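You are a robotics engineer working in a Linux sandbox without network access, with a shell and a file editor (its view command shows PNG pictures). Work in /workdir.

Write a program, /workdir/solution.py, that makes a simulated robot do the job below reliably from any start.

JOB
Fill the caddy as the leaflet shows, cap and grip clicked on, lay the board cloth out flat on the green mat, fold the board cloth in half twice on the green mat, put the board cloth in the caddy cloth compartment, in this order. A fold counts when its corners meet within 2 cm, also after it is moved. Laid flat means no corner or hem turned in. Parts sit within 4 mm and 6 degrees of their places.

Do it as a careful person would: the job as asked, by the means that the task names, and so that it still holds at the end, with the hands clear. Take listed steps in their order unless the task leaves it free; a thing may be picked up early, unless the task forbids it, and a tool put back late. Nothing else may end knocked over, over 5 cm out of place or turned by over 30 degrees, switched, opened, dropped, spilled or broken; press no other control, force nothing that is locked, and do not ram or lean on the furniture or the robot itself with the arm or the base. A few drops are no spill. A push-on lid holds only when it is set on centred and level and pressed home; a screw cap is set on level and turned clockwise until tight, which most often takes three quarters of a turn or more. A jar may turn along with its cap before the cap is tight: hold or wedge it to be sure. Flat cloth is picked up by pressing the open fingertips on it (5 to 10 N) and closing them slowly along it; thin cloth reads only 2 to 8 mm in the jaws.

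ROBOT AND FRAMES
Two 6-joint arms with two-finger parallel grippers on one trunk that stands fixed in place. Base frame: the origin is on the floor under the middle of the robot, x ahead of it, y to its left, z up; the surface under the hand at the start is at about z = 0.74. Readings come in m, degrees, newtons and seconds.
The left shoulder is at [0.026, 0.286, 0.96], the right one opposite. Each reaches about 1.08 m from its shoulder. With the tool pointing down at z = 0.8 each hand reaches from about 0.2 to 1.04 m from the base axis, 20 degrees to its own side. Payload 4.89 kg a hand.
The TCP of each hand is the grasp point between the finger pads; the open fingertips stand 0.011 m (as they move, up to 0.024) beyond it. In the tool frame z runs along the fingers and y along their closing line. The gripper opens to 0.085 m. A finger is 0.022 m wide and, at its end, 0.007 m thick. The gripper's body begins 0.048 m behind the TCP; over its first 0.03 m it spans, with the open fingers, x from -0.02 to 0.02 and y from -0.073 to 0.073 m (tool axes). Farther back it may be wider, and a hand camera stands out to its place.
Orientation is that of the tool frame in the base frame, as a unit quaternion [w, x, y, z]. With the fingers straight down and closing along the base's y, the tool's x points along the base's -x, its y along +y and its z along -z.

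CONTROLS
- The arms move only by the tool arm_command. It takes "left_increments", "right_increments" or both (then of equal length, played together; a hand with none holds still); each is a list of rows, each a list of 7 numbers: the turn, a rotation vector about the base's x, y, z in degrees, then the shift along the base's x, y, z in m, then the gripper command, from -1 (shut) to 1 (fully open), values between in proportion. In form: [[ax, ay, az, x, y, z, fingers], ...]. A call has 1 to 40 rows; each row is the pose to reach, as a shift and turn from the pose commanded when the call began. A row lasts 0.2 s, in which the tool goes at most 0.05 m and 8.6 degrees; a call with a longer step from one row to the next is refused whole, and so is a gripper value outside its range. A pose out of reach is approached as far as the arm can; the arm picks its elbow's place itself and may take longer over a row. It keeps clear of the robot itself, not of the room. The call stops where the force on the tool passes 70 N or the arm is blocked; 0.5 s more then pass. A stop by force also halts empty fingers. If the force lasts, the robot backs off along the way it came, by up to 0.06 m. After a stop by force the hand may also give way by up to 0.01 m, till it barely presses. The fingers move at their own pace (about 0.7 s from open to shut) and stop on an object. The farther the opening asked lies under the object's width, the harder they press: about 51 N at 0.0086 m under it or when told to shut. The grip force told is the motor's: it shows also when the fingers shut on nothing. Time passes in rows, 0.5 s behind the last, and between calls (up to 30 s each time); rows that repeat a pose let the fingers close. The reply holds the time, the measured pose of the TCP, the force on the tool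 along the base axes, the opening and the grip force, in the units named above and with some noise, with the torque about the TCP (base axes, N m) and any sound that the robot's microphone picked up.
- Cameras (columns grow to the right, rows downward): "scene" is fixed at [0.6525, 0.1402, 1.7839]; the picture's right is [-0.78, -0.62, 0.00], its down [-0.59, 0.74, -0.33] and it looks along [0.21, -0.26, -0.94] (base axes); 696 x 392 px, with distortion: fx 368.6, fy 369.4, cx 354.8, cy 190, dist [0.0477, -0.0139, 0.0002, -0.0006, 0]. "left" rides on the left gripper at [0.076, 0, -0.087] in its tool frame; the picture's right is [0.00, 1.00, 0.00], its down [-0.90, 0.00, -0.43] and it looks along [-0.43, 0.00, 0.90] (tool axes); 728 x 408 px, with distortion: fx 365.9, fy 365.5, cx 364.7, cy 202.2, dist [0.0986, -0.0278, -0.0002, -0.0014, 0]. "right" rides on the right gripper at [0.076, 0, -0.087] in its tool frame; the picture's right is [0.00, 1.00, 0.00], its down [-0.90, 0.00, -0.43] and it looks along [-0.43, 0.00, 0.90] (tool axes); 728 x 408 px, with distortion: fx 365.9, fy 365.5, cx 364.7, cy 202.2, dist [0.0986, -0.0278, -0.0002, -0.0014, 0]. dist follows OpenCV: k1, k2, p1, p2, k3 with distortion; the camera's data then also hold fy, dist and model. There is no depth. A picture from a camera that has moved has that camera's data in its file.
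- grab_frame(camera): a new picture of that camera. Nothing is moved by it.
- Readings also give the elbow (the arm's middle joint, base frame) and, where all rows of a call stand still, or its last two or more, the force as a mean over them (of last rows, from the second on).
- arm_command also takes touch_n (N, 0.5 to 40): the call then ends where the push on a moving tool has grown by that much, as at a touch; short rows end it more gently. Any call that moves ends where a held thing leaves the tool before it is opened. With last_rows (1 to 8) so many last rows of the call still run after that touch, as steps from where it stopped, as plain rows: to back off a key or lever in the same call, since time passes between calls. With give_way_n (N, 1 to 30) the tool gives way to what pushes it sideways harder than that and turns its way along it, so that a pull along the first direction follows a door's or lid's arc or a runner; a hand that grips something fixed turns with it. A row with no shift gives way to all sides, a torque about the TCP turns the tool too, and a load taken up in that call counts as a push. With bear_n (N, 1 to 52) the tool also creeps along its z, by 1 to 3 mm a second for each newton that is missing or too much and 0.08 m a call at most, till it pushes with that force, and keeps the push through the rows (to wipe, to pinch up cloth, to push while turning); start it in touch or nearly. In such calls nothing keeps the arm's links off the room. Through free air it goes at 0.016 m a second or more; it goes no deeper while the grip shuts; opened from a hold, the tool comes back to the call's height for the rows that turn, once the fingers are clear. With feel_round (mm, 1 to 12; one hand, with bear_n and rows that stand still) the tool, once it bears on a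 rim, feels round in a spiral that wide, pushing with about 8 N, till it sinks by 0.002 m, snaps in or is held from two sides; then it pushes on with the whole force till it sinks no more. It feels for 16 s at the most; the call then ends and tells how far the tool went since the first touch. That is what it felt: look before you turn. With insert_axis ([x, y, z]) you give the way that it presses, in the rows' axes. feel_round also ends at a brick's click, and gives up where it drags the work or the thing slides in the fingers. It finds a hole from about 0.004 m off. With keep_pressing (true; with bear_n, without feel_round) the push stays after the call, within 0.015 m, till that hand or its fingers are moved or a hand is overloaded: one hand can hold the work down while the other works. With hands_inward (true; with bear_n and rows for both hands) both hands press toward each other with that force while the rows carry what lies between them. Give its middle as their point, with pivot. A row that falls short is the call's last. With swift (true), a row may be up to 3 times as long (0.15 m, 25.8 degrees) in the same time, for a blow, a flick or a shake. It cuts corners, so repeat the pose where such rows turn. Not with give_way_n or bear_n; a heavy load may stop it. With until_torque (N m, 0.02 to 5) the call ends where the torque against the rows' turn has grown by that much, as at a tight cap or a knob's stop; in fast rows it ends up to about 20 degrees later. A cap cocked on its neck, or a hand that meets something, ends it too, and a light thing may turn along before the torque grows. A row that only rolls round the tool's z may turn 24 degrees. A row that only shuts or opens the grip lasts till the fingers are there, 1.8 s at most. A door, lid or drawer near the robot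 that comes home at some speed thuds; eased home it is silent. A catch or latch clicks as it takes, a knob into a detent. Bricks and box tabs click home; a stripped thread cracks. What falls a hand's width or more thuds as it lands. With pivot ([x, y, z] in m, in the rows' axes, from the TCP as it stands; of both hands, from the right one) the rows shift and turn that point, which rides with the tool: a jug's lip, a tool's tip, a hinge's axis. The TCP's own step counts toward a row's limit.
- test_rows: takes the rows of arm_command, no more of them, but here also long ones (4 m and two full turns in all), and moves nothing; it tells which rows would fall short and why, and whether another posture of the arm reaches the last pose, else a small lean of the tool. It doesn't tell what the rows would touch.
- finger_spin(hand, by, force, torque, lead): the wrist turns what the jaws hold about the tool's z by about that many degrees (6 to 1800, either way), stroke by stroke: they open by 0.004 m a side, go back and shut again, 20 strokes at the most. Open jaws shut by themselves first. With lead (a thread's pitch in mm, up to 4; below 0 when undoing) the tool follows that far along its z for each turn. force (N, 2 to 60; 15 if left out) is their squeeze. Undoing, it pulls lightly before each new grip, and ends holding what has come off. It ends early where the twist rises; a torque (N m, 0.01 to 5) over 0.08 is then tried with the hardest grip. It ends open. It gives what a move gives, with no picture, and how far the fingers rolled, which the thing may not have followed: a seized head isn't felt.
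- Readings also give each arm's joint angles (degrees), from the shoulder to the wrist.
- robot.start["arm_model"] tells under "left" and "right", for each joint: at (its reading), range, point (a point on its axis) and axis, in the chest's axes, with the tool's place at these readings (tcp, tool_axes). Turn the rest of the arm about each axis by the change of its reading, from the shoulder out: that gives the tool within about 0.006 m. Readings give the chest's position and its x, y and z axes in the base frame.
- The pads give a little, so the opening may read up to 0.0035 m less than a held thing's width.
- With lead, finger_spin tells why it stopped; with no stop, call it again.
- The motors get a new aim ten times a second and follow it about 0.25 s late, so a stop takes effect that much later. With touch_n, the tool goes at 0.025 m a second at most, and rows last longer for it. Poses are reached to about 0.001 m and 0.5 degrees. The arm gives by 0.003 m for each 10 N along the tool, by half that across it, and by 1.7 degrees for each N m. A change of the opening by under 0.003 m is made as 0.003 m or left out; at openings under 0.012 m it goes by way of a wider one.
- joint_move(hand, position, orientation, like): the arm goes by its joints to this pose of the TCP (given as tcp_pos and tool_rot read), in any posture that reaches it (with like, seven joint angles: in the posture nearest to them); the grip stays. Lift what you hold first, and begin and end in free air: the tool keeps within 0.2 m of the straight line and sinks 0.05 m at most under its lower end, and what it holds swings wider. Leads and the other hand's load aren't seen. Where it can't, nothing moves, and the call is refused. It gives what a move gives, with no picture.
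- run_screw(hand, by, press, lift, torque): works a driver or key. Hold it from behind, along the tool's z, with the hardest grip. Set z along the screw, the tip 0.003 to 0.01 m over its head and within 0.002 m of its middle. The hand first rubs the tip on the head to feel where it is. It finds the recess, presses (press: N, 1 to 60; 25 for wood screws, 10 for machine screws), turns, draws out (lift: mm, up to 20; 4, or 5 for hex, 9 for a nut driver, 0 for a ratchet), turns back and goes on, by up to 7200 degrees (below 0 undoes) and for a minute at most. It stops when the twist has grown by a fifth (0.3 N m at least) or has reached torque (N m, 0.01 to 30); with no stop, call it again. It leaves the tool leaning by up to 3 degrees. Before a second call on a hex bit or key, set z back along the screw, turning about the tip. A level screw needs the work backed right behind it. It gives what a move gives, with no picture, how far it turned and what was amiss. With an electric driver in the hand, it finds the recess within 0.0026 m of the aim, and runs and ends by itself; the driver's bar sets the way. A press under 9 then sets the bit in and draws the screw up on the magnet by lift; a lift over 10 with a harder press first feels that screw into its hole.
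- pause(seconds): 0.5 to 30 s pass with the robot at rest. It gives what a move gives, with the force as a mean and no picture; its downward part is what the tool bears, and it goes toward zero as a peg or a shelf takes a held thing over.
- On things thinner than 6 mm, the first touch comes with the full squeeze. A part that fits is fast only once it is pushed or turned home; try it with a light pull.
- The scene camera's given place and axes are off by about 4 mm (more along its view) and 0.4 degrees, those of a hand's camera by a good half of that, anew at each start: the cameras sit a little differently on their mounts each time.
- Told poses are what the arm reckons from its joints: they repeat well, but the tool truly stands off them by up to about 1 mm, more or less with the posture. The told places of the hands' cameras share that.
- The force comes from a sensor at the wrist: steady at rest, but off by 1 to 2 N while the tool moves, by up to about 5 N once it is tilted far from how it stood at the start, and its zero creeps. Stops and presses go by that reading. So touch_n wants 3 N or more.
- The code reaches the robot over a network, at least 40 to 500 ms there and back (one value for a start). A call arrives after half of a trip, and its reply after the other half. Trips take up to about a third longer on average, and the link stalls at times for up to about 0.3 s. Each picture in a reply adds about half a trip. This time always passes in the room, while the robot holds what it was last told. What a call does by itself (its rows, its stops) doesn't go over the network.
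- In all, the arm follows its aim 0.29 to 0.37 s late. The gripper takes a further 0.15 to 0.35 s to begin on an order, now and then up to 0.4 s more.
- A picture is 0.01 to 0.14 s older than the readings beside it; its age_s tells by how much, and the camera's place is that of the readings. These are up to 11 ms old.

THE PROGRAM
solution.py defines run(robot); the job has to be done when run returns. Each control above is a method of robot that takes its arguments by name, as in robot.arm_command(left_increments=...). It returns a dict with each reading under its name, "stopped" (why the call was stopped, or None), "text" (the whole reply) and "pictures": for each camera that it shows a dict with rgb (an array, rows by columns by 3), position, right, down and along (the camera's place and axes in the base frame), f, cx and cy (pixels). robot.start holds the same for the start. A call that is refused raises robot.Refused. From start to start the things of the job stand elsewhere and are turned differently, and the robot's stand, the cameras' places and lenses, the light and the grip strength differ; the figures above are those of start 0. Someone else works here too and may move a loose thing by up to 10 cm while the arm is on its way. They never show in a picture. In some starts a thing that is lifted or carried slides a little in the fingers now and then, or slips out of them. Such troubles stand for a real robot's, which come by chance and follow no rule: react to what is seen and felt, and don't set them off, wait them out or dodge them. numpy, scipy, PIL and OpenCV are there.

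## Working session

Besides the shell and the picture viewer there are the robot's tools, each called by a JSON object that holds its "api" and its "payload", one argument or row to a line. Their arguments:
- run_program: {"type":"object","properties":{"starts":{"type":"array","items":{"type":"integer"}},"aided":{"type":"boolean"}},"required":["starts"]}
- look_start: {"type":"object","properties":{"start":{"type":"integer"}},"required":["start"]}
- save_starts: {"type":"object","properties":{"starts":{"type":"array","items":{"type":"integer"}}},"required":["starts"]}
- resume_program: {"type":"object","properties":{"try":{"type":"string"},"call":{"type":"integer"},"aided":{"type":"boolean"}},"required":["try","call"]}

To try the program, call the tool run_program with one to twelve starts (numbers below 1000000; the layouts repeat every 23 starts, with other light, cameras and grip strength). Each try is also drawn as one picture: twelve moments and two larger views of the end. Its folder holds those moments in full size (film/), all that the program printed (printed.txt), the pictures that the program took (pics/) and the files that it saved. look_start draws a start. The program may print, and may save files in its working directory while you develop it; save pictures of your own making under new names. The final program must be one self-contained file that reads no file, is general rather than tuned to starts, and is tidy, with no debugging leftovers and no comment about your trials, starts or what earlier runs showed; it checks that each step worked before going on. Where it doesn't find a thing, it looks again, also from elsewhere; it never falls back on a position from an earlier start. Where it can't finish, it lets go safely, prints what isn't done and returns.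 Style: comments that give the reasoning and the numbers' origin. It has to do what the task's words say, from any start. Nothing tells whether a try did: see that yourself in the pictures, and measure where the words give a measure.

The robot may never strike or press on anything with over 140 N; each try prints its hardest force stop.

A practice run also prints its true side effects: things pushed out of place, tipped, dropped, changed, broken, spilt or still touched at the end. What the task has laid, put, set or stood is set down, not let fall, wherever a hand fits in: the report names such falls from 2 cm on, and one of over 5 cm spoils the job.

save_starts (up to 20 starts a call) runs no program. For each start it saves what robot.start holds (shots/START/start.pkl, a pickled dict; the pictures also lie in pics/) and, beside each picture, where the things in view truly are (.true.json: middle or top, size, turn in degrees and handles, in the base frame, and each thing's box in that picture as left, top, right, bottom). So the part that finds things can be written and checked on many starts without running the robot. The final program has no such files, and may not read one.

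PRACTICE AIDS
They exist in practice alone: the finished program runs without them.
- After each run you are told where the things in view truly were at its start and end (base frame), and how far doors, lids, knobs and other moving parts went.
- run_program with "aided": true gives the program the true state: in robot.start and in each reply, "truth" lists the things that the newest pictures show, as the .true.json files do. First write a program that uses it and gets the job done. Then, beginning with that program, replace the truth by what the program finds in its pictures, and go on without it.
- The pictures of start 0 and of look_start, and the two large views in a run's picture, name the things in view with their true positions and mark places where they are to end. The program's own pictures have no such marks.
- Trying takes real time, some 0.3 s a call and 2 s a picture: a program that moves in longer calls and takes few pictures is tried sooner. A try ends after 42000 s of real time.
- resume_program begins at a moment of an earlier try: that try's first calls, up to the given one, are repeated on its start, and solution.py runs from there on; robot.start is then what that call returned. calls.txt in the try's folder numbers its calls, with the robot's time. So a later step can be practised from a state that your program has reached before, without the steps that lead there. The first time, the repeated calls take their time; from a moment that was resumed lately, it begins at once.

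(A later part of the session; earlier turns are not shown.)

```bash
cd /workdir && cat src/d_kit.py
```

```text
# ---------------------------------------------------------------- filling the caddy

CLEAR_Z = TABLE + 0.155   # the pens, tallest on the table, reach up 0.14
UNDER = {'grip': 'pad', 'cap': 'bottle'}    # what clicks onto what
AMPLE = 0.012             # room beyond this is not worth a more awkward pose


def choose(hand, P, R, cost, gap, balls, load=None, between=np.empty((0, 4))):
    """The best of these hand poses, and a straight way from it up above everything.

    `load` is a held Thing in the tool's frame, `between` the balls of what is to come between
    the jaws. Returns (index, way up, room) or None.
    """
    index = np.flatnonzero(in_reach(hand, P, R) & (lowest(P, R, gap) > TABLE + 0.0015))
    if not len(index):
        return None
    balls = balls[norm(balls[:, :2] - P[:, :2].mean(0)) < 0.3]
    index = index[np.argsort(cost[index])][:4000]
    room = np.concatenate([clearance(hand, P[part], R[part], gap, balls)
                           for part in np.array_split(index, len(index) // 400 + 1)])

    def price(k, room):
        return cost[k] + 8000 * np.maximum(AMPLE - room, 0)

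    best = None
    slants = grid([0, -0.015, -0.035, -0.06, -0.1], [0, -0.03, 0.03, -0.08, 0.08])
    shares = np.linspace(0.12, 1, 8)
    for j in np.argsort(price(index, room))[:40]:
        k = index[j]
        if best and price(k, room[j]) >= best[0]:
            break
        carried = np.empty((0, 4))
        if load is not None:
            carried = load.out_of(P[k], R[k]).balls()
        bottom = min([lowest(P[k], R[k], gap), *(carried[:, 2] - carried[:, 3])])
        for slant in slants:
            way = at(slant, max(CLEAR_Z - bottom, 0.03))
            path, same = P[k] + shares[:, None] * way, np.repeat(R[k][None], len(shares), 0)
            if not in_reach(hand, path, same).all():
                continue
            free = min(room[j], clearance(hand, path, same, gap, balls).min(),
                       clearance(hand, path, same, gap, between).min() * 2)
            if load is not None:
                free = min(free, *(0.006 + room_between(carried + [*(share * way), 0], balls)
                                   for share in shares[1:]))
            total = price(k, free) + 60 * norm(slant)
            if best is None or total < best[0]:
                best = (total, k, way, free)
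    return best[1:] if best else None


class Slipped(Exception):
    """The part is no longer in the jaws."""


class Kit:
    """Puts the parts into the caddy with the right hand."""

    def __init__(self, arms, eyes):
        self.arms, self.eyes = arms, eyes
        self.things = eyes.things

    def travel(self, pose, gap):
        """Go to a pose above everything, from another such pose."""
        self.arms.gap[RIGHT] = gap
        self.arms.travel(RIGHT, pose)

    def carry(self, *poses, **options):
        """Move with the load, and make sure that it is still there."""
        arms, load = self.arms, self.eyes.load
        done = arms.move(RIGHT, *poses, **options)
        self.things[load.name] = load.out_of(*arms.pose(RIGHT))
        # The jaws are asked to go 7 mm under its width, and only get there without it.
        if arms.opening(RIGHT) < load.shape.width - 0.005 or 'left the tool' in arms.last['text']:
            raise Slipped
        return done

    def rise(self):
        """Open a little, and go straight up until the hand is above everything."""
        arms = self.arms
        self.eyes.load = None
        arms.grip({RIGHT: min(arms.gap[RIGHT] + 0.017, OPEN)}, hold=1)
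        p, R = arms.pose(RIGHT)
        found = choose(RIGHT, p[None], R[None], np.zeros(1), arms.gap[RIGHT], self.eyes.fixed)
        arms.move(RIGHT, (p + (found[1] if found else [-0.05, 0, 0.15]), R), step=0.03)

    # ---- taking

    def grasps(self, part):
        """Hand poses that take a part, their costs, the opening, and which hold it squarely."""
        shape = part.shape
        if shape.length:
            # The jaws close across a box; it comes round to them if they are a little askew.
            spin, lean, roll, flip, back = grid(
                np.arange(-30, 31, 6), np.arange(-54, 55, 3), [0, -8, 8], [0, 180], [0, 0.02, -0.02, 0.035, -0.035]).T
            gap, cost = shape.width + 0.022, abs(spin) + 300 * abs(back) + 0.3 * abs(lean)
            square = (spin == 0) & (roll == 0) & (back == 0)
        else:
            spin, lean, roll, flip = grid(
                np.arange(-180, 180, 5), np.arange(0, 61, 3), [0, -8, 8, -16, 16], [0, 180]).T
            # What has fallen over is taken half way between, so that the hand can stand it up.
            gap, cost = shape.width + 0.014, 0.3 * abs(lean - (0 if part.upright else 42))
            square, back = (roll == 0) & (part.upright or bool(shape.grip_z)), 0 * spin
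        R = tool(spin, lean, roll) @ rz(flip)
        # The pads' middle, 5 mm beyond the TCP, goes on the part's axis.
        P = -0.005 * R[:, :, 2] * [1, 1, 0] + back[:, None] * [1, 0, 0]
        if shape.grip_z:
            P[:, 2] = shape.grip_z
        else:
            # Low parts are held by their upper part, so that the fingers clear their seat.
            slope = tip(shape.width) * R[:, 2, 2] - 0.011 * abs(R[:, 2, 0])
            P[:, 2] = np.where(square & (abs(lean) < 25), 0.0065, 0.003) - slope + gap / 2 * abs(R[:, 2, 1])
        P, R = part.place(P), part.R @ R
        if not part.upright:
            floor = part.place(shape.outline)[:, 2].min()
            P[:, 2] += np.maximum(floor + 0.002 - lowest(P, R, shape.width), 0)
            cost = cost + 100 * abs(R[:, 2, 1])     # both fingers have to get down beside it
        return P, R, cost + abs(roll) + 15 * ~square + 0.02 * abs(posture(RIGHT, P, R)[1]), gap, square

    def plan_take(self, part):
        """The hand's pose and opening, its way up, the room it has, and if it holds squarely."""
        P, R, cost, gap, square = self.grasps(part)
        if part.name in PENS:
            cost = cost + 30 * (R[:, 2, 2] < -0.97)   # a lean of 14 degrees reaches every hole
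        balls = self.eyes.obstacles(part.name)
        found = choose(RIGHT, P, R, cost, gap, balls, between=part.balls())
        if found is None:
            return None
        k = found[0]
        found = choose(RIGHT, P[[k]], R[[k]], cost[[k]], gap, balls, part.into(P[k], R[k]), part.balls()) or found
        return P[k], R[k], gap, found[1], found[2], square[k]

    def approach(self, name):
        """Bring the open hand to just above a part, looking twice that it is still there."""
        arms, eyes = self.arms, self.eyes
        for _ in range(5):
            part = self.things[name]
            plan = self.plan_take(part)
            if plan is None or plan[4] < 0.001:
                raise Trouble(f'there is no room to take the {name}')
            p, R, gap, way, room, square = plan
            dbg('take', name, part.p, 'lean %.0f' % np.degrees(np.arccos(-R[2, 2])), 'roll %.0f' % posture(RIGHT, p, R)[1], way, room, square)  #DBG
            self.travel((p + way, R), gap)
            grasp = (p - part.middle, R)
            for share in (0.3, None):
                seen = eyes.check(name, eyes.snap(RIGHT))
                now = self.things[name]
                if not seen or norm(now.p - part.p) > 0.006:
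                    break
                swing = rz(wrap(now.yaw - part.yaw) if part.shape.length else 0)
                p, R = now.middle + swing @ grasp[0], swing @ grasp[1]
                if share is None:
                    return p, R, way, square
                arms.move(RIGHT, (p + share * way, R), step=0.035, hold=1)
            dbg('MOVED', name, seen, loud=True)  #DBG
            arms.move(RIGHT, (p + way, R))
            if not seen:
                eyes.find(name)
        raise Trouble(f'the {name} does not keep still')

    def take(self, name):
        """Grip a part and lift it clear. True if it sits squarely in the jaws."""
        arms = self.arms
        p, R, way, square = self.approach(name)
        part = self.things[name]
        arms.move(RIGHT, (p + 0.02 * unit(way), R), step=0.03)
        arms.move(RIGHT, (p, R), touch_n=6)
        dbg('  at', arms.pos(RIGHT) - p, arms.force(RIGHT))  #DBG
        if norm(arms.pos(RIGHT) - p) > 0.004:
            raise Slipped   # a finger has landed on something
        arms.grip({RIGHT: part.shape.width - 0.007}, rows=2, hold=2)
        dbg('  held', arms.opening(RIGHT), arms.last['right_grasp_force'], arms.force(RIGHT), arms.pos(RIGHT) - p)  #DBG
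        p, R = arms.pose(RIGHT)
        self.eyes.load = load = Thing(name, part.p, part.R).into(p, R)
        if abs(arms.opening(RIGHT) - part.shape.width + 0.001) > 0.004:
            raise Slipped
        load.p[1] -= load.middle[1] if square else 0    # the jaws have centred it
        first = 0.032 if part.sunk > 0.02 else 0.004    # straight up out of a hole
        self.carry((p + first * UP, R), (p + way, R), step=0.03)
        return square

    def check_load(self, picture):
        """Allow for a part that has slid down in the jaws. False if it has come askew."""
        pose = self.arms.pose(RIGHT)
        held = self.eyes.load.out_of(*pose)
        now = max((fit(held.moved(np.array([0, 0, -slid, 0, 0, 0])), [picture], IN_HAND)
                   for slid in (0, 0.004, 0.009)), key=lambda thing: round(thing.match, 1))
        dbg('  load', held.name, 'match %.2f views %.2f' % (now.match, now.views), ((now.p - held.p) * 1000).round(1))  #DBG
        self.eyes.audit(held.name, held, 'inhand')  #DBG
        if now.match >= FOUND and abs(now.p[2] - held.p[2]) > 0.003:
            self.eyes.load = now.into(*pose)
        return now.match >= 0.5 or now.views < 0.1

    # ---- putting

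    def plan_put(self, goal, skip=()):
        """The hand pose that holds the load at its goal, and the way down to it."""
        load = self.eyes.load
        turns = np.array([0., 180.]) if load.shape.length else np.arange(0., 360., 5)
        R = goal.R @ rz(turns) @ load.R.T
        P = goal.p - R @ load.p
        cost = 0.05 * abs(posture(RIGHT, P, R)[1] - posture(RIGHT, *self.arms.pose(RIGHT))[1])
        balls = self.eyes.obstacles(load.name, *skip)
        found = choose(RIGHT, P, R, cost, load.shape.width + 0.01, balls, load)
        if found is None or found[2] < 0.002:
            return None
        return P[found[0]], R[found[0]], found[1]

    def let_go(self, way):
        arms = self.arms
        arms.grip({RIGHT: self.eyes.load.shape.width + 0.01}, hold=1)
        self.eyes.load = None
        p = arms.pos(RIGHT)
        arms.move(RIGHT, (p + 0.015 * UP, None), (p + way, None), step=0.03, hold=1)

    def free_spot(self, name):
        spots = grid(np.arange(0.66, 0.87, 0.02), self.eyes.mat.p[1] - np.arange(0.2, 0.8, 0.02), [TABLE])
        balls = self.eyes.obstacles(name)
        free = (norm(spots[:, None, :2] - balls[:, :2]) - balls[:, 3]).min(1)
        caddy = self.things['caddy']
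        free[(abs((spots - caddy.p) @ caddy.R)[:, :2] < CADDY_HALF).all(1)] = 0
        free[self.eyes.on_mat(spots, 0.07)] = 0
        return spots[np.argmax(np.minimum(free, 0.13) - 0.05 * norm(spots - [0.78, -0.4, TABLE]))]

    def set_down(self):
        """Stand the held part on a free spot nearby, to take it again more squarely."""
        load = self.eyes.load
        goal = Thing(load.name, self.free_spot(load.name), rz(load.out_of(*self.arms.pose(RIGHT)).yaw))
        plan = self.plan_put(goal)
        if plan is None:
            raise Trouble(f'there is no room to set the {load.name} down')
        p, R, way = plan
        self.carry((p + way, R))
        self.carry((p + 0.025 * UP, R), step=0.035)
        self.carry((p - 0.01 * UP, R), touch_n=3)
        dbg('  set down', load.name, goal.p, self.arms.pos(RIGHT) - p)  #DBG
        self.let_go(way)
        self.things[load.name] = goal

    def seat(self, name):
        """Where a part belongs, and how deep it sinks on its way there."""
        caddy = self.things['caddy']
        level = rz(caddy.yaw)
        if name in UNDER:
            under = next(thing for thing in caddy.carried() if thing.name == UNDER[name])
            height, depth = (0.0145, 0.009) if name == 'grip' else (0.091, 0.025)
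            return Thing(name, under.p + height * UP, rz(under.yaw)), depth
        spot = (RECESS if name == 'pad' else BOTTLE_HOLE if name == 'bottle'
                else PEN_HOLES[self.eyes.dots.index(name)])
        depth = CADDY_TOP - spot[2]
        return Thing(name, caddy.place(at(spot, CADDY_TOP)) - depth * UP, level, sunk=depth + 0.002), depth

    def press(self):
        """Bear straight down, harder and harder, until a snap is heard; it may take 45 N."""
        arms = self.arms
        for force in (20, 36, 52):
            if not self.snapped():
                arms.send({RIGHT: [arms.pose(RIGHT)] * 6}, bear_n=force, insert_axis=[0, 0, -1])
                dbg('  press', force, arms.pos(RIGHT), arms.force(RIGHT), arms.opening(RIGHT))  #DBG

    def snapped(self):
        """A part snaps as it goes home, and pops if it is pulled off again."""
        return self.arms.heard.rfind('snap') > self.arms.heard.rfind('pop')

    def press_on_top(self, name):
        """Press a part home with the shut fingertips, for want of a snap while it was held."""
        arms, part = self.arms, self.things[name]
        R = arms.rot(RIGHT)
        p = part.place([0, 0, part.shape.height]) - tip(0) * R[:, 2]
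        self.travel((at(p, max(p[2] + 0.03, arms.pos(RIGHT)[2])), R), 0)
        arms.move(RIGHT, (p + 0.015 * UP, R))
        arms.move(RIGHT, (p - 0.006 * UP, R), touch_n=6)
        self.press()
        arms.travel(RIGHT, (at(p, CLEAR_Z + 0.03), R))
        arms.grip({RIGHT: OPEN})

    def insert(self):
        """Put the held part into its seat. False if the hand cannot get there as it holds it."""
        arms, eyes = self.arms, self.eyes
        name = eyes.load.name
        skip = ('caddy', UNDER.get(name))
        for _ in range(4):
            plan = self.plan_put(self.seat(name)[0], skip)
            if plan is None:
                return False
            p, R, way = plan
            dbg('put', name, p, 'roll %.0f' % posture(RIGHT, p, R)[1], way)  #DBG
            caddy = self.things['caddy']
            aside = -0.04 * caddy.R[:, 1] if eyes.load.shape.length else 0   # a box would hide the holes
            self.carry((p + way + aside, R), hold=1)
            picture = eyes.snap(RIGHT)
            if not self.check_load(picture):
                return False
            if not eyes.check('caddy', picture):
                eyes.find('caddy')
            elif norm(self.things['caddy'].p - caddy.p) < 0.006:
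                # A second look from close by leaves the least of the camera's error.
                goal, depth = self.seat(name)
                above = min((R for R in self.turned_like(goal, R)), key=lambda Q: norm(turn_of(Q @ R.T)))
                p, R = goal.p - above @ eyes.load.p, above
                self.carry((p + way, R), (p + (depth + 0.025) * UP, R), step=0.03, hold=1)
                if eyes.check('caddy', eyes.snap(RIGHT)) and norm(self.seat(name)[0].p - goal.p) < 0.004:
                    break
                self.carry((p + way, R))
                eyes.find('caddy')
            dbg('MOVED caddy', loud=True)  #DBG
        else:
            raise Trouble('the caddy does not keep still')
        goal, depth = self.seat(name)
        p = goal.p - R @ eyes.load.p
        arms.heard = ''
        self.carry((p + (depth + 0.008) * UP, R), step=0.02)
        self.carry((p - 0.004 * UP, R), touch_n=4, hold=1)
        dbg('  touch', name, arms.pos(RIGHT) - p, arms.force(RIGHT))  #DBG
        high = arms.pos(RIGHT)[2] - p[2]
        if name == 'pad' and high > 0.002:
            self.tap_round(p, R, high)
        elif high > max(0.004, min(depth - 0.004, 0.007)):   # it stands on a rim
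            arms.send({RIGHT: [arms.pose(RIGHT)] * 3}, bear_n=8, feel_round=3, insert_axis=[0, 0, -1])
            dbg('  felt', name, arms.pos(RIGHT) - p, arms.force(RIGHT), arms.opening(RIGHT))  #DBG
        if name in UNDER:
            arms.grip({RIGHT: 0}, hold=1)   # the hardest grip, or the jaws slide down the part
            self.press()
            dbg('  CLICK', name, self.snapped(), arms.pos(RIGHT) - p, loud=not self.snapped())  #DBG
        else:
            arms.shift(RIGHT, arms.force(RIGHT) * 0.0003)   # the arm gives 0.3 mm a newton
        self.let_go(way)
        self.things[name] = goal
        return True

    def tap_round(self, p, R, high):
        """Try the pad a little to each side until it sinks; felt round, it would drag the caddy.

        The recess is 5 mm deep and leaves it 1 to 1.2 mm a side.
        """
        sides = grid([0, -1, 1], [0, -1, 1])[[1, 2, 3, 6, 4, 5, 7, 8]]
        for side in [*(0.0015 * sides), *(0.003 * sides[:4]), (0, 0)]:
            q = p + self.things['caddy'].R @ at(side, 0)
            self.carry((at(self.arms.pos(RIGHT), p[2] + high + 0.003), R), (q + (high + 0.003) * UP, R))
            self.carry((q - 0.004 * UP, R), touch_n=4, hold=1)
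            dbg('  tap', side, self.arms.pos(RIGHT) - p, loud=True)  #DBG
            if self.arms.pos(RIGHT)[2] - p[2] < high - 0.0025:
                break

    def turned_like(self, goal, R):
        """The hand's orientations near R that hold the load as its goal lies."""
        load = self.eyes.load
        return goal.R @ rz([0, 180]) @ load.R.T if load.shape.length else [R]

    def in_place(self, name):
        """Whether a part sits in its seat; from then on the caddy carries it."""
        part, goal, caddy = self.things[name], self.seat(name)[0], self.things['caddy']
        askew = abs(wrap(part.yaw - goal.yaw, 180)) if part.shape.length else 0
        # All but the pad are held to a millimetre by their holes, if they are in them at all.
        if norm(part.p - goal.p) > (0.003 if name == 'pad' else 0.007) or part.R[2, 2] < np.cos(np.radians(5)) or askew > 5:
            return False
        if name in UNDER and not self.snapped():
            dbg('NO SNAP', name, loud=True)  #DBG
            self.press_on_top(name)
            if not self.snapped():
                raise Trouble(f'the {name} does not click on')
        del self.things[name]
        caddy.contents = (*caddy.contents, goal.into(caddy.p, caddy.R))
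        return True

    def fit(self, name):
        eyes = self.eyes
        self.arms.heard = ''
        for _ in range(7):
            try:
                if not (self.take(name) and self.insert()):
                    self.set_down()
                    continue
                picture = eyes.snap(RIGHT)
                if eyes.check(name, picture) and eyes.check('caddy', picture) and self.in_place(name):
                    return
                dbg('NOT IN PLACE', name, loud=True)  #DBG
            except Slipped:
                dbg('SLIPPED', name, self.arms.last['time'], self.arms.pos(RIGHT), loud=True)  #DBG
                self.rise()
            eyes.find(name, also=[self.seat(name)[0]])
            dbg('   found', name, self.things[name].p, self.things[name].R[2, 2], loud=True)  #DBG
            if self.in_place(name):
                return
        raise Trouble(f'the {name} is not in its place')

    # ---- the caddy

    def slide_caddy(self, stops):
        """Hold the compartment's wall and slide the caddy through these (x, y, yaw)."""
        arms, eyes, caddy = self.arms, self.eyes, self.things['caddy']
        holds = [(caddy.place([x, y, 0.037]), spin) for x, y, spin in
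                 [(-0.1025, -0.02, 90), (0.1025, -0.02, 90), (-0.1025, -0.09, 90), (0.1025, -0.09, 90),
                  (0, -0.1535, 0)]]
        P = np.array([p for p, _ in holds for _ in range(14)])
        R = np.array([tool(caddy.yaw + spin + flip, lean) for _, spin in holds
                      for flip in (0, 180) for lean in (0, -10, 10, -20, 20, -30, 30)])
        cost = 100 * (1 + R[:, 2, 2]) + 30 * norm(P - caddy.p)
        poses, start = [], np.array([*caddy.p[:2], caddy.yaw])
        for stop in stops:
            stop = np.array([*stop[:2], start[2] + wrap(stop[2] - start[2])])
            count = int(max(norm(stop[:2] - start[:2]) / 0.02, abs(stop[2] - start[2]) / 6)) + 1
            poses += [start + (stop - start) * k / count for k in range(1, count + 1)]
            start = stop
        moved = [(at(s, caddy.p[2]) + (P - caddy.p) @ rz(s[2] - caddy.yaw).T, rz(s[2] - caddy.yaw) @ R)
                 for s in poses]
        rolls = np.array([posture(RIGHT, *pose)[1] for pose in [(P, R), *moved]])
        fine = np.all([in_reach(RIGHT, *pose) for pose in moved], 0) & (abs(np.diff(rolls, axis=0)).max(0) < 90)
        found = fine.any() and choose(RIGHT, P[fine], R[fine], cost[fine], 0.03, eyes.obstacles('caddy'))
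        if not found:
            raise Trouble('there is no hold on the caddy')
        k, way = np.flatnonzero(fine)[found[0]], found[1]
        self.travel((P[k] + way, R[k]), 0.03)
        arms.move(RIGHT, (P[k] + 0.03 * UP, R[k]), step=0.035)
        held = arms.move(RIGHT, (P[k], R[k]), touch_n=6)
        if held:
            arms.grip({RIGHT: 0}, rows=2, hold=2)
            dbg('wall', arms.opening(RIGHT), arms.force(RIGHT), arms.pos(RIGHT) - P[k])  #DBG
            # The wall is 5 mm thick, and pulls sideways only if it is not where it was seen.
            held = 0.002 < arms.opening(RIGHT) < 0.007
        if held:
            arms.send({RIGHT: [(p[k], r[k]) for p, r in moved + moved[-1:]]})
            dbg('slid', arms.force(RIGHT), arms.torque(RIGHT))  #DBG
            self.things['caddy'] = caddy.into(P[k], R[k]).out_of(*arms.pose(RIGHT))
        arms.grip({RIGHT: 0.03}, hold=1)
        p = arms.pos(RIGHT)
        arms.move(RIGHT, (p + 0.03 * UP, None), (p + [-0.02, 0, 0.155], None))
        self.see_caddy()

    def see_caddy(self):
        """Look at the block from the compartment's side, where the pens hide least of it."""
        caddy = self.things['caddy']
        self.arms.gap[RIGHT] = OPEN
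        picture = self.eyes.look(RIGHT, caddy.place([0, 0.12, CADDY_TOP]), np.clip(wrap(caddy.yaw + 90), -90, 90), 0.3)
        if not self.eyes.check('caddy', picture):
            self.eyes.find('caddy')

    def draw_caddy_near(self):
        """Slide the caddy, past the loose parts, until an upright hand reaches its block."""
        caddy = self.things['caddy']
        others = self.eyes.obstacles('caddy', *(thing.name for thing in caddy.contents))
        now = min(room_between(caddy.balls(), others), 0.012) - 0.002
        best = None
        for by in grid(np.arange(-0.16, 0.01, 0.02), np.arange(-0.1, 0.11, 0.02), [0]):
            far = [norm((caddy.place(spot) + by - BASE[RIGHT])[:2]) - limit for spot, limit in
                   [(RECESS, 0.87), (BOTTLE_HOLE, 0.87), (PEN_HOLES[0], 0.935), (PEN_HOLES[3], 0.935)]]
            cost = norm(by) + 10 * max(0, *far)
            # Its middle stays well on the table.
            if caddy.p[0] + by[0] > 0.7 and (best is None or cost < best[0]) and all(
                    room_between(caddy.balls() + [*(by * share), 0], others) > now
                    for share in (0.25, 0.5, 0.75, 1)):
                best = (cost, by)
        if best and norm(best[1]) > 0.005:
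            self.slide_caddy([(*(caddy.p + best[1])[:2], caddy.yaw)])

    def fill(self):
        self.draw_caddy_near()
        order = ['pad', 'grip', 'bottle', 'cap', *self.eyes.dots]
        while order:
            name = order[0]
            plan = self.plan_take(self.things[name])
            if plan is None or plan[4] < 0.004:
                # Pens that box a part in have to go first.
                name = min((pen for pen in order if pen in PENS), default=name,
                           key=lambda pen: norm(self.things[pen].p - self.things[name].p))
                dbg('boxed in', order[0], loud=True)  #DBG
            self.fit(name)
            order.remove(name)

    def park_caddy(self):
        """Slide the caddy off the mat and turn its compartment toward the robot."""
        y = self.eyes.mat.p[1]
        # Any farther right than -0.3, the left hand would not reach into the compartment.
        goal, free = (0.755, max(y - 0.4, -0.3), -90), (0.73, y - 0.365)     # there it can turn without touching
        for _ in range(5):
            caddy = self.things['caddy']
            off = wrap(goal[2] - caddy.yaw)
            if norm(caddy.p[:2] - goal[:2]) < 0.008 and abs(off) < 2.5:
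                return
            yaw = caddy.yaw + np.clip(off, -100, 100)   # the wrist cannot follow a half turn
            stops = [(free[0], caddy.p[1], caddy.yaw), (*free, caddy.yaw), (*free, yaw)] if abs(off) > 6 else [
                (goal[0], caddy.p[1], yaw)]
            self.slide_caddy(stops + [goal] * int(abs(off) <= 100))
        raise Trouble('the caddy is not off the mat')
```

```bash
cd /workdir && cat src/c_see.py
```

```text
# ---------------------------------------------------------------- pictures

def looks(colour, rgb):
    """Which pixels have this colour. They are scaled so that the bare table reads 1, 1, 1.

    On that scale the grip reads 1.1, 0.87, 0.24, the cloth 0.88, 0.46, 0.21, the bottle
    0.28, 0.69, 0.68, the mat 0.29, 0.46, 0.39, the caddy 0.72, 0.75, 0.8 and the pad 0.3.
    """
    total = rgb.sum(-1) + 0.05
    r, g, b = (rgb[..., k] / total for k in range(3))
    return {
        'yellow': lambda: (g - b > 0.15) & (g > 0.66 * r) & (r > g),
        'orange': lambda: (r - g > 0.12) & (g - b > 0.03) & (g < 0.68 * r),
        'red': lambda: (r - g > 0.2) & (g - b < 0.06),
        'green': lambda: (g - b > 0.13) & (g - r > 0.15),
        'blue': lambda: b - np.maximum(r, g) > 0.12,
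        'teal': lambda: (b - r > 0.145) & (g - r > 0.13) & (b - g < 0.08),
        'mat': lambda: (g - r > 0.07) & (b - r < 0.16) & (g - b > 0.02) & (g - b < 0.15),
        'black': lambda: (total < 1.55) & (abs(g - r) < 0.06) & (abs(b - g) < 0.06),
        'ink': lambda: total < 1.9,
        'grey': lambda: (total > 1.2) & (b - r > 0.018) & (b - r < 0.08) & (abs(2 * g - r - b) < 0.04),
    }[colour]()


def tint(colour, rgb):
    """How much of the colour there is: 0 for any grey, about 1 for the thing that has it."""
    r, g, b = np.moveaxis(rgb, -1, 0) / (rgb.sum(-1) + 0.05)
    return {'yellow': (np.minimum(r, g) - b) / 0.23, 'teal': (np.minimum(g, b) - r) / 0.2,
            'red': (r - np.maximum(g, b)) / 0.45, 'green': (g - np.maximum(r, b)) / 0.2,
            'blue': (b - np.maximum(r, g)) / 0.35, 'mat': (g - r) / 0.16}[colour]


def border(colour, inside, outside):
    """Whether a step from one colour to the next can be the border of a thing of that colour."""
    if colour == 'mark':    # a hole or a dot, in the caddy's plain top
        return (inside.min(-1) < 0.8 * outside.min(-1)) & (outside.min(-1) > 0.7 * outside.max(-1))
    if colour == 'black':   # also against the mat, and against the caddy's shaded walls
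        return (looks('ink', inside) & (inside.min(-1) > 0.7 * inside.max(-1))
                & ((outside.sum(-1) > 1.3 * inside.sum(-1)) | looks('mat', outside)))
    # Glossy sides, seen at a glance, keep only a third of their colour.
    return (tint(colour, inside) > 0.27) & (tint(colour, outside) < 0.55 * tint(colour, inside))


class Picture:
    """A camera's picture. `mount` is that camera's error: three shifts, three turns."""

    def __init__(self, data, mount, hand=None):
        self.data, self.mount = data, mount
        self.axes = np.stack([data['right'], data['down'], data['along']], 1)
        rgb = cv2.GaussianBlur(data['rgb'].astype(np.float32), (0, 0), 0.7)
        plain = rgb[rgb.min(2) > 0.7 * rgb.max(2)]
        level = plain.sum(1)
        low, high = np.percentile(level, [65, 92])
        self.rgb = rgb / np.median(plain[(level >= low) & (level <= high)], 0)
        self.size = np.array(rgb.shape[1::-1])
        self.free = np.ones(rgb.shape[:2], np.uint8)    # not covered by the hand's own fingers
        if hand:
            p, R, gap = hand
            for side in (-1, 1):
                pad = grid([-0.012, 0.012], [gap / 2 - 0.001, gap / 2 + 0.009], [tip(gap) + 0.001, -0.02])
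                link = np.vstack([grid([-0.013, 0.013], [gap / 2 - 0.001, gap / 2 + 0.019], [tip(gap) - 0.022]),
                                  grid([-0.021, 0.021], [gap / 2 - 0.008, gap / 2 + 0.02], [tip(gap) - 0.04]),
                                  grid([-0.021, 0.021], [gap / 2 - 0.02, 0.075], [-0.06])])
                for points in (pad, link):
                    self.cover(self.free, p + points * [1, side, 1] @ R.T)

    @property
    def eye(self):
        return self.data['position'] + self.axes @ self.mount[:3]

    def rays(self, X, nudge=0):
        """Points in the camera's own frame."""
        mount = self.mount + nudge
        return ((X - self.data['position']) @ self.axes - mount[:3]) @ turn(mount[3:])

    def project(self, X, nudge=0):
        d = self.rays(np.asarray(X, float), nudge)
        x, y = (d[..., k] / np.maximum(d[..., 2], 1e-3) for k in (0, 1))
        k1, k2, p1, p2, _ = self.data['dist']
        r2 = np.minimum(x * x + y * y, 2.)    # the lens's formula turns back outside the picture
        k = 1 + r2 * (k1 + r2 * k2)
        u = x * k + 2 * p1 * x * y + p2 * (r2 + 2 * np.minimum(x * x, 2))
        v = y * k + 2 * p2 * x * y + p1 * (r2 + 2 * np.minimum(y * y, 2))
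        return np.stack([self.data['f'] * u + self.data['cx'],
                         self.data['fy'] * v + self.data['cy']], -1).clip(-3000, 3000)

    def cover(self, mask, X):
        cv2.fillConvexPoly(mask, cv2.convexHull(self.project(X).round().astype(np.int32)), 0)

    def sample(self, uv, image=None):
        uv = uv.astype(np.float32)
        return cv2.remap(self.rgb if image is None else image, uv[..., 0], uv[..., 1], cv2.INTER_LINEAR)

    def outline(self, thing, points, colour, reach, free):
        """Points of a convex piece's outline, their normals, and how far off the picture has them."""
        d = self.rays(thing.place(points))
        if d[:, 2].min() < 0.02:
            return None
        flat = self.data['f'] * d[:, :2] / d[:, 2:]
        a = cv2.convexHull(flat.astype(np.float32), returnPoints=False)[:, 0]
        b = np.roll(a, -1)
        ends = np.cumsum(norm(flat[b] - flat[a]))
        along = np.arange(0.5, ends[-1], 3.)
        k = np.searchsorted(ends, along)
        share = 1 - (ends[k] - along) / norm(flat[b] - flat[a])[k]
        local = points[a[k]] + share[:, None] * (points[b[k]] - points[a[k]])
        normal = unit(flat[b] - flat[a])[k] @ [[0, -1], [1, 0]]
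        uv = self.project(thing.place(local))
        shown = self.sample(uv[:, None] + normal[:, None] * [[-3], [3]], free).min(1) > 0
        clear = local[:, 2] >= max(thing.sunk, thing.shape.foot if thing.shape and thing.R[2, 2] > 0.99 else -1)
        for low, high in thing.shape.printed if thing.shape else ():
            clear &= (local[:, 2] < low) | (local[:, 2] > high)
        shown &= clear
        if not shown.any():
            return None
        local, normal, uv = local[shown], normal[shown], uv[shown]
        t = np.arange(-reach - 2, reach + 2.1, 0.5)
        rgb = self.sample(uv[:, None] + normal[:, None] * t[:, None])
        step = norm(rgb[:, 6:-2] - rgb[:, 2:-6])
        t = t[4:-4]
        score = step * border(colour, rgb[:, :-8], rgb[:, 8:]) * np.exp(-0.5 * (t / reach) ** 2)
        # The edge lies at the middle of the steepest stretch.
        near = abs(t - t[score.argmax(1)][:, None]) < 1.6
        weight = near * np.maximum(step - 0.5 * (step * near).max(1, keepdims=True), 0) + 1e-9
        offset = (weight * t).sum(1) / weight.sum(1)
        found = score.max(1) > 0.015
        if colour == 'black':   # a line of shadow is dark as well, but only for a pixel or two
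            found &= border(colour, *self.sample(uv[:, None] + normal[:, None] * (offset[:, None] + [-6, 2])[..., None]).swapaxes(0, 1))
        return local, normal, np.where(found, offset, np.nan), shown.sum() / clear.sum()


# How far a fit may move a thing from its first guess: three shifts, three turns.
STANDING = (0.05, 0.05, 1e-5, 0.005, 0.005, 20)
LYING = (0.05, 0.05, 0.003, 0.5, 0.5, 20)           # on the table, the mat or the caddy's floor
ANY_WAY = (0.05, 0.05, 0.02, 20, 20, 20)
IN_HAND = (0.0003, 0.0003, 0.01, 0.2, 0.2, 0.2)     # what slides, slides down


def fit(thing, pictures, freedom, others=(), reaches=(8, 5, 3, 2.5), calibrate=False):
    """Move a thing until its outline lies on the pictures' edges.

    `others` may hide it. With `calibrate` the camera's mount is fitted too. The result has
    `match`, the share of its outline in view that lies on an edge, and `views`, the sum over
    the pictures and its pieces of the share that is in view.
    """
    frees = []
    for picture in pictures:
        frees.append(picture.free.copy())
        for other in [*others, *thing.carried()]:
            if other.hides(thing, picture.eye):
                picture.cover(frees[-1], other.place(other.shape.outline))
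        for bottle in (other for other in [thing, *others] if other.name == 'bottle'):
            picture.cover(frees[-1], bottle.place(BOTTLE_NECK))
    # The mounts are off by some 2.5 mm and 0.25 degrees.
    sigma = np.array([*freedom, *([0.003] * 3 + [0.3] * 3 if calibrate else [])])
    nudges = np.diag(np.tile([1e-4] * 3 + [0.05] * 3, len(sigma) // 6))
    total = np.zeros(len(sigma))
    for reach in reaches:
        slopes, offsets, views = [], [], []
        for picture, free in zip(pictures, frees):
            found = [picture.outline(thing, points, colour, reach, free) for points, colour in thing.pieces()]
            found = [f for f in found if f is not None]
            if found:
                local, normal, offset = (np.concatenate([f[k] for f in found]) for k in range(3))
                uv = picture.project(thing.place(local))
                slopes.append(np.stack([
                    ((picture.project(thing.moved(n[:6]).place(local), n[6:] if calibrate else 0) - uv)
                     * normal).sum(1) / n.sum() for n in nudges], 1))
                offsets.append(offset)
                views.append(sum(f[3] for f in found))
        if not offsets:
            return thing.rated(0, 0)
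        J, r = np.vstack(slopes), np.concatenate(offsets)
        count, J, r = len(r), J[~np.isnan(r)], r[~np.isnan(r)]
        step = np.zeros(len(sigma))
        for scale in np.array([1, 0.5, 0.3, 0.3]) * reach:
            weight = 0.5 / (1 + ((r - J @ step) / scale) ** 2) ** 2
            step = np.linalg.solve(J.T * weight @ J + np.diag(sigma ** -2.),
                                   J.T @ (weight * r) - total / sigma ** 2)
        thing, total = thing.moved(step[:6]), total + step
        if calibrate:
            pictures[0].mount += step[6:]
    # Shadows and the gap round a seated part add some 0.7 mm to the picture's own blur.
    slack = 0.55 * reach + 0.0007 * pictures[-1].data['f'] / norm(thing.p - pictures[-1].eye)
    return thing.rated(np.sum(abs(r - J @ step) < slack) / count, sum(views))


class Plan:
    """A grid over the table, on which pictures are laid as seen from straight above."""

    def __init__(self, low, high, cell):
        self.low, self.cell = np.array(low[:2], float), cell
        xs, ys = (np.arange(low[k], high[k], cell) for k in (0, 1))
        self.xy = grid(xs, ys).reshape(len(xs), len(ys), 2)

    def where(self, picture, z):
        return picture.project(np.dstack([self.xy, np.full(self.xy.shape[:2], z)]))

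    def votes(self, pictures, colour, z):
        """For each cell, the share of the pictures that has the colour at this height."""
        yes, shown = 0, 0
        for picture in pictures:
            uv = self.where(picture, z)
            free = picture.sample(uv, picture.free) > 0
            yes, shown = yes + (looks(colour, picture.sample(uv)) & free), shown + 1. * free
        return (yes / np.maximum(shown, 1)).astype(np.float32)

    def read(self, image, xy):
        """The image's values at these places."""
        index = np.clip(((xy - self.low) / self.cell).round().astype(int), 0, np.array(image.shape) - 1)
        return image[index[..., 0], index[..., 1]]

    def blur(self, image, width):
        return cv2.GaussianBlur(np.float32(image), (0, 0), width / self.cell)

    def disc(self, radius):
        size = 2 * round(radius / self.cell) + 1
        return cv2.getStructuringElement(cv2.MORPH_ELLIPSE, (size, size))

    def peaks(self, score, count, apart):
        top = (score == cv2.dilate(score, self.disc(apart))) & (score > 0.3 * score.max()) & (score > 0)
        return self.xy[top][np.argsort(-score[top])[:count]]

    def patches(self, mask, least, bridge):
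        """The cells of each patch of at least that area, the largest first. Gaps are bridged."""
        mask = cv2.morphologyEx(np.uint8(mask), cv2.MORPH_CLOSE, self.disc(bridge / 2))
        _, labels, stats, _ = cv2.connectedComponentsWithStats(mask)
        areas = stats[1:, cv2.CC_STAT_AREA] * self.cell ** 2
        return [self.xy[labels == k + 1] for k in np.argsort(-areas) if areas[k] >= least]


def rectangle(xy):
    """The middle of the smallest rectangle round these points, and its long side's bearing."""
    corners = cv2.boxPoints(cv2.minAreaRect(xy.astype(np.float32)))
    return corners.mean(0), bearing(max(corners[1:3] - corners[:2], key=norm))
```

```bash
cd /workdir && for s in 0 1 3 4 9 15; do echo == $s; grep -n -B4 -A3 "other arm\|posture" runs/076_start$s/log.txt | cut -c1-260; done 2>&1 | head -90
```

```text
== 0
== 1
== 3
== 4
13-  check caddy match 1.00 views 9.00 [ 0.1  0.6 -0. ] 0.1
14-    audit caddy err [-0.8  2.1  1. ] tilt 0 yaw 0.2 
15-wall 0.0040 [-0.47 -0.06  0.06] [0.     0.0005 0.0003]
16-slid [-7.2  1.8 -0.2] [ 0.09  0.56 -1.2 ]
17:   ! 62.1000 right hand out of reach, approached as far as the arm can: row 1 (row 1: the arm can't take that pose from this posture; short by 0.0 m and 4.0 degrees)
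18-  pic v007_right 65.8000
19-  check caddy match 0.18 views 9.00 [3.6 4.  0. ] -5.1
20-    audit caddy err [15.9 -3.1 -0.2] tilt 0 yaw 6.3 BAD
== 9
== 15
74-TRUE pinched 439 [[0.843, -0.027, 0.743], [0.842, 0.234, 0.75], [0.836, 0.24, 0.75], [0.841, -0.017, 0.746]] open 0.4600 top 0.7740 pairs [8, 11, 251, 257, 261, 267]
75-   ! 441.2000 stopped in row 3 (right hand): the held thing left the tool; the commanded pose is now the measured one
76-LOST [0.0016, 0.0] stopped in row 3 (right hand): the held thing left the tool; the commanded pose is now the measured one
77-SPOILT
78:   ! 445.1000 right hand out of reach, approached as far as the arm can: row 4 (row 4: the arm would meet the other arm; short by 0.016 m and 0.0 degrees)
79-  pic v029_scene 476.0000
80-  pic v030_left 481.3000
81-TRUE look 481 [[0.704, 0.111, 0.743], [0.712, 0.097, 0.743], [0.732, 0.058, 0.746], [0.681, 0.154, 0.745]] open 0.2200 top 0.7900 pairs [16, 44, 49, 60, 65, 109]
--
255-  strip [0.8175 0.1103] 0.0120
256-  pic v076_left 1334.0000
257-  strip [0.8045 0.11  ] 0.0180
258-  pinched [('left', [0.8071, 0.1103, 0.743], 0.002)]
259:   ! 1348.2000 right hand out of reach, approached as far as the arm can: row 3 (row 3: the arm would meet the other arm; short by 0.017 m and 0.0 degrees)
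260-SPOILT
261:   ! 1351.6000 right hand out of reach, approached as far as the arm can: row 1 (row 1: the arm would meet the other arm; short by 0.01 m and 0.0 degrees)
```

```bash
cd /workdir && for s in 3 15; do echo == $s; grep -n -B14 "^SPOILT" runs/076_start$s/log.txt | cut -c1-240; done 2>&1 | head -70
```

```text
== 3
135-  pic v040_left 656.7000
136-TRUE look 657 [[0.834, 0.353, 0.746], [0.832, 0.356, 0.746], [0.828, 0.059, 0.743], [0.829, 0.06, 0.743]] open 0.5000 top 0.7520 pairs [1, 4, 293, 294, 296, 297]
137-  seen area 0.0429 quad [[0.689, 0.06], [0.691, 0.352], [0.836, 0.355], [0.836, 0.059]] sides [293 145 296 147] missing [1 2 4 6]
138-TRUE fold1 657 [[0.834, 0.353, 0.746], [0.832, 0.356, 0.746], [0.828, 0.059, 0.743], [0.829, 0.06, 0.743]] open 0.5000 top 0.7520 pairs [1, 4, 293, 294, 296, 297]
139-FOLD1 [0.001 0.004]
140-  pic v041_left 668.7000
141-  strip [0.837  0.2069] 0.0170
142-  pinched [('left', [0.8401, 0.2065, 0.7432], 0.0022)]
143-  pinched [('right', [0.7062, 0.2055, 0.7484], 0.0072)]
144-  pic v042_left 692.6000
145-TRUE pinched 693 [[0.835, 0.336, 0.745], [0.841, 0.338, 0.743], [0.839, 0.075, 0.743], [0.83, 0.079, 0.745]] open 0.4600 top 0.7750 pairs [7, 10, 257, 259, 261, 263]
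146-   more tilt 0.7731 0.2059 0.9000 0 38
147-   ! 694.5000 stopped in row 5 (right hand): the held thing left the tool; the commanded pose is now the measured one
148-LOST [0.0022, 0.0022] stopped in row 5 (right hand): the held thing left the tool; the commanded pose is now the measured one
149:SPOILT
== 15
63-TRUE look 385 [[0.832, -0.044, 0.743], [0.833, 0.252, 0.749], [0.831, 0.256, 0.752], [0.832, -0.039, 0.746]] open 0.5100 top 0.7520 pairs [5, 6, 291, 295, 296, 300]
64-  seen area 0.0432 quad [[0.691, -0.039], [0.69, 0.253], [0.835, 0.258], [0.838, -0.042]] sides [292 145 300 146] missing [2 1 5 6]
65-TRUE fold1 385 [[0.832, -0.044, 0.743], [0.833, 0.252, 0.749], [0.831, 0.256, 0.752], [0.832, -0.039, 0.746]] open 0.5100 top 0.7520 pairs [5, 6, 291, 295, 296, 300]
66-FOLD1 [0.005 0.006]
67-  pic v026_left 398.8000
68-  strip [0.8394 0.1078] 0.0095
69-  pic v027_left 408.7000
70-  strip [0.8399 0.1078] 0.0305
71-  pinched [('left', [0.8428, 0.1071, 0.743], 0.0051)]
72-  pinched [('right', [0.7079, 0.1085, 0.7477], 0.0055)]
73-  pic v028_left 439.1000
74-TRUE pinched 439 [[0.843, -0.027, 0.743], [0.842, 0.234, 0.75], [0.836, 0.24, 0.75], [0.841, -0.017, 0.746]] open 0.4600 top 0.7740 pairs [8, 11, 251, 257, 261, 267]
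75-   ! 441.2000 stopped in row 3 (right hand): the held thing left the tool; the commanded pose is now the measured one
76-LOST [0.0016, 0.0] stopped in row 3 (right hand): the held thing left the tool; the commanded pose is now the measured one
77:SPOILT
--
193-  pic v059_left 1027.1000
194-TRUE look 1027 [[0.579, 0.254, 0.669], [0.797, 0.25, 0.754], [0.799, -0.042, 0.743], [0.574, -0.034, 0.669]] open 0.7700 top 0.7540 pairs [234, 237, 288, 292, 371, 376]
195-  seen area 0.0640 quad [[0.58, -0.037], [0.577, 0.25], [0.797, 0.252], [0.801, -0.042]] sides [288 220 294 221] missing [2 1 2 5]
196-DRAW
197-  pic v060_left 1053.8000
198-TRUE look 1054 [[0.667, 0.258, 0.743], [0.96, 0.251, 0.755], [0.959, -0.037, 0.746], [0.665, -0.034, 0.745]] open 0.9600 top 0.7560 pairs [288, 292, 293, 294, 410, 415]
199-  seen area 0.0837 quad [[0.66, -0.033], [0.662, 0.255], [0.956, 0.254], [0.945, -0.036]] sides [288 293 290 285] missing [6 5 0 1]
200-FLAT 1054
201-  pinched [('left', [0.8085, 0.2341, 0.7446], 0.0062), ('right', [0.804, -0.014, 0.745], 0.0043)]
202-  pic v061_left 1093.8000
203-TRUE look 1094 [[0.825, 0.26, 0.744], [0.857, 0.244, 0.752], [0.836, -0.052, 0.745], [0.835, -0.038, 0.743]] open 0.5100 top 0.7670 pairs [14, 37, 283, 297, 298, 312]
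204-  seen area 0.0431 quad [[0.704, 0.029], [0.707, 0.176], [0.861, 0.304], [0.838, -0.083]] sides [147 201 387 174] missing [ 3  2 59 32]
205-TRUE fold1 1094 [[0.825, 0.26, 0.744], [0.857, 0.244, 0.752], [0.836, -0.052, 0.745], [0.835, -0.038, 0.743]] open 0.5100 top 0.7670 pairs [14, 37, 283, 297, 298, 312]
206-FOLD1 [0.014 0.037]
207:SPOILT
--
246-  pinched [('left', [0.8121, 0.2353, 0.7443], 0.002), ('right', [0.8102, -0.0178, 0.7446], 0.002)]
247-  pic v073_left 1300.8000
248-TRUE look 1301 [[0.825, 0.261, 0.746], [0.833, 0.255, 0.75], [0.832, -0.036, 0.744], [0.834, -0.03, 0.744]] open 0.5000 top 0.7600 pairs [6, 11, 285, 291, 291, 297]
249-  seen area 0.0427 quad [[0.692, -0.04], [0.692, 0.255], [0.832, 0.261], [0.838, -0.04]] sides [294 141 301 146] missing [1 1 6 8]
250-TRUE fold1 1301 [[0.825, 0.261, 0.746], [0.833, 0.255, 0.75], [0.832, -0.036, 0.744], [0.834, -0.03, 0.744]] open 0.5000 top 0.7600 pairs [6, 11, 285, 291, 291, 297]
251-FOLD1 [0.006 0.011]
252-  pic v074_left 1314.0000
253-  strip [0.822  0.1104] 0.0000
254-  pic v075_left 1324.0000
255-  strip [0.8175 0.1103] 0.0120
256-  pic v076_left 1334.0000
257-  strip [0.8045 0.11  ] 0.0180
258-  pinched [('left', [0.8071, 0.1103, 0.743], 0.002)]
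259-   ! 1348.2000 right hand out of reach, approached as far as the arm can: row 3 (row 3: the arm would meet the other arm; short by 0.017 m and 0.0 degrees)
260:SPOILT
```

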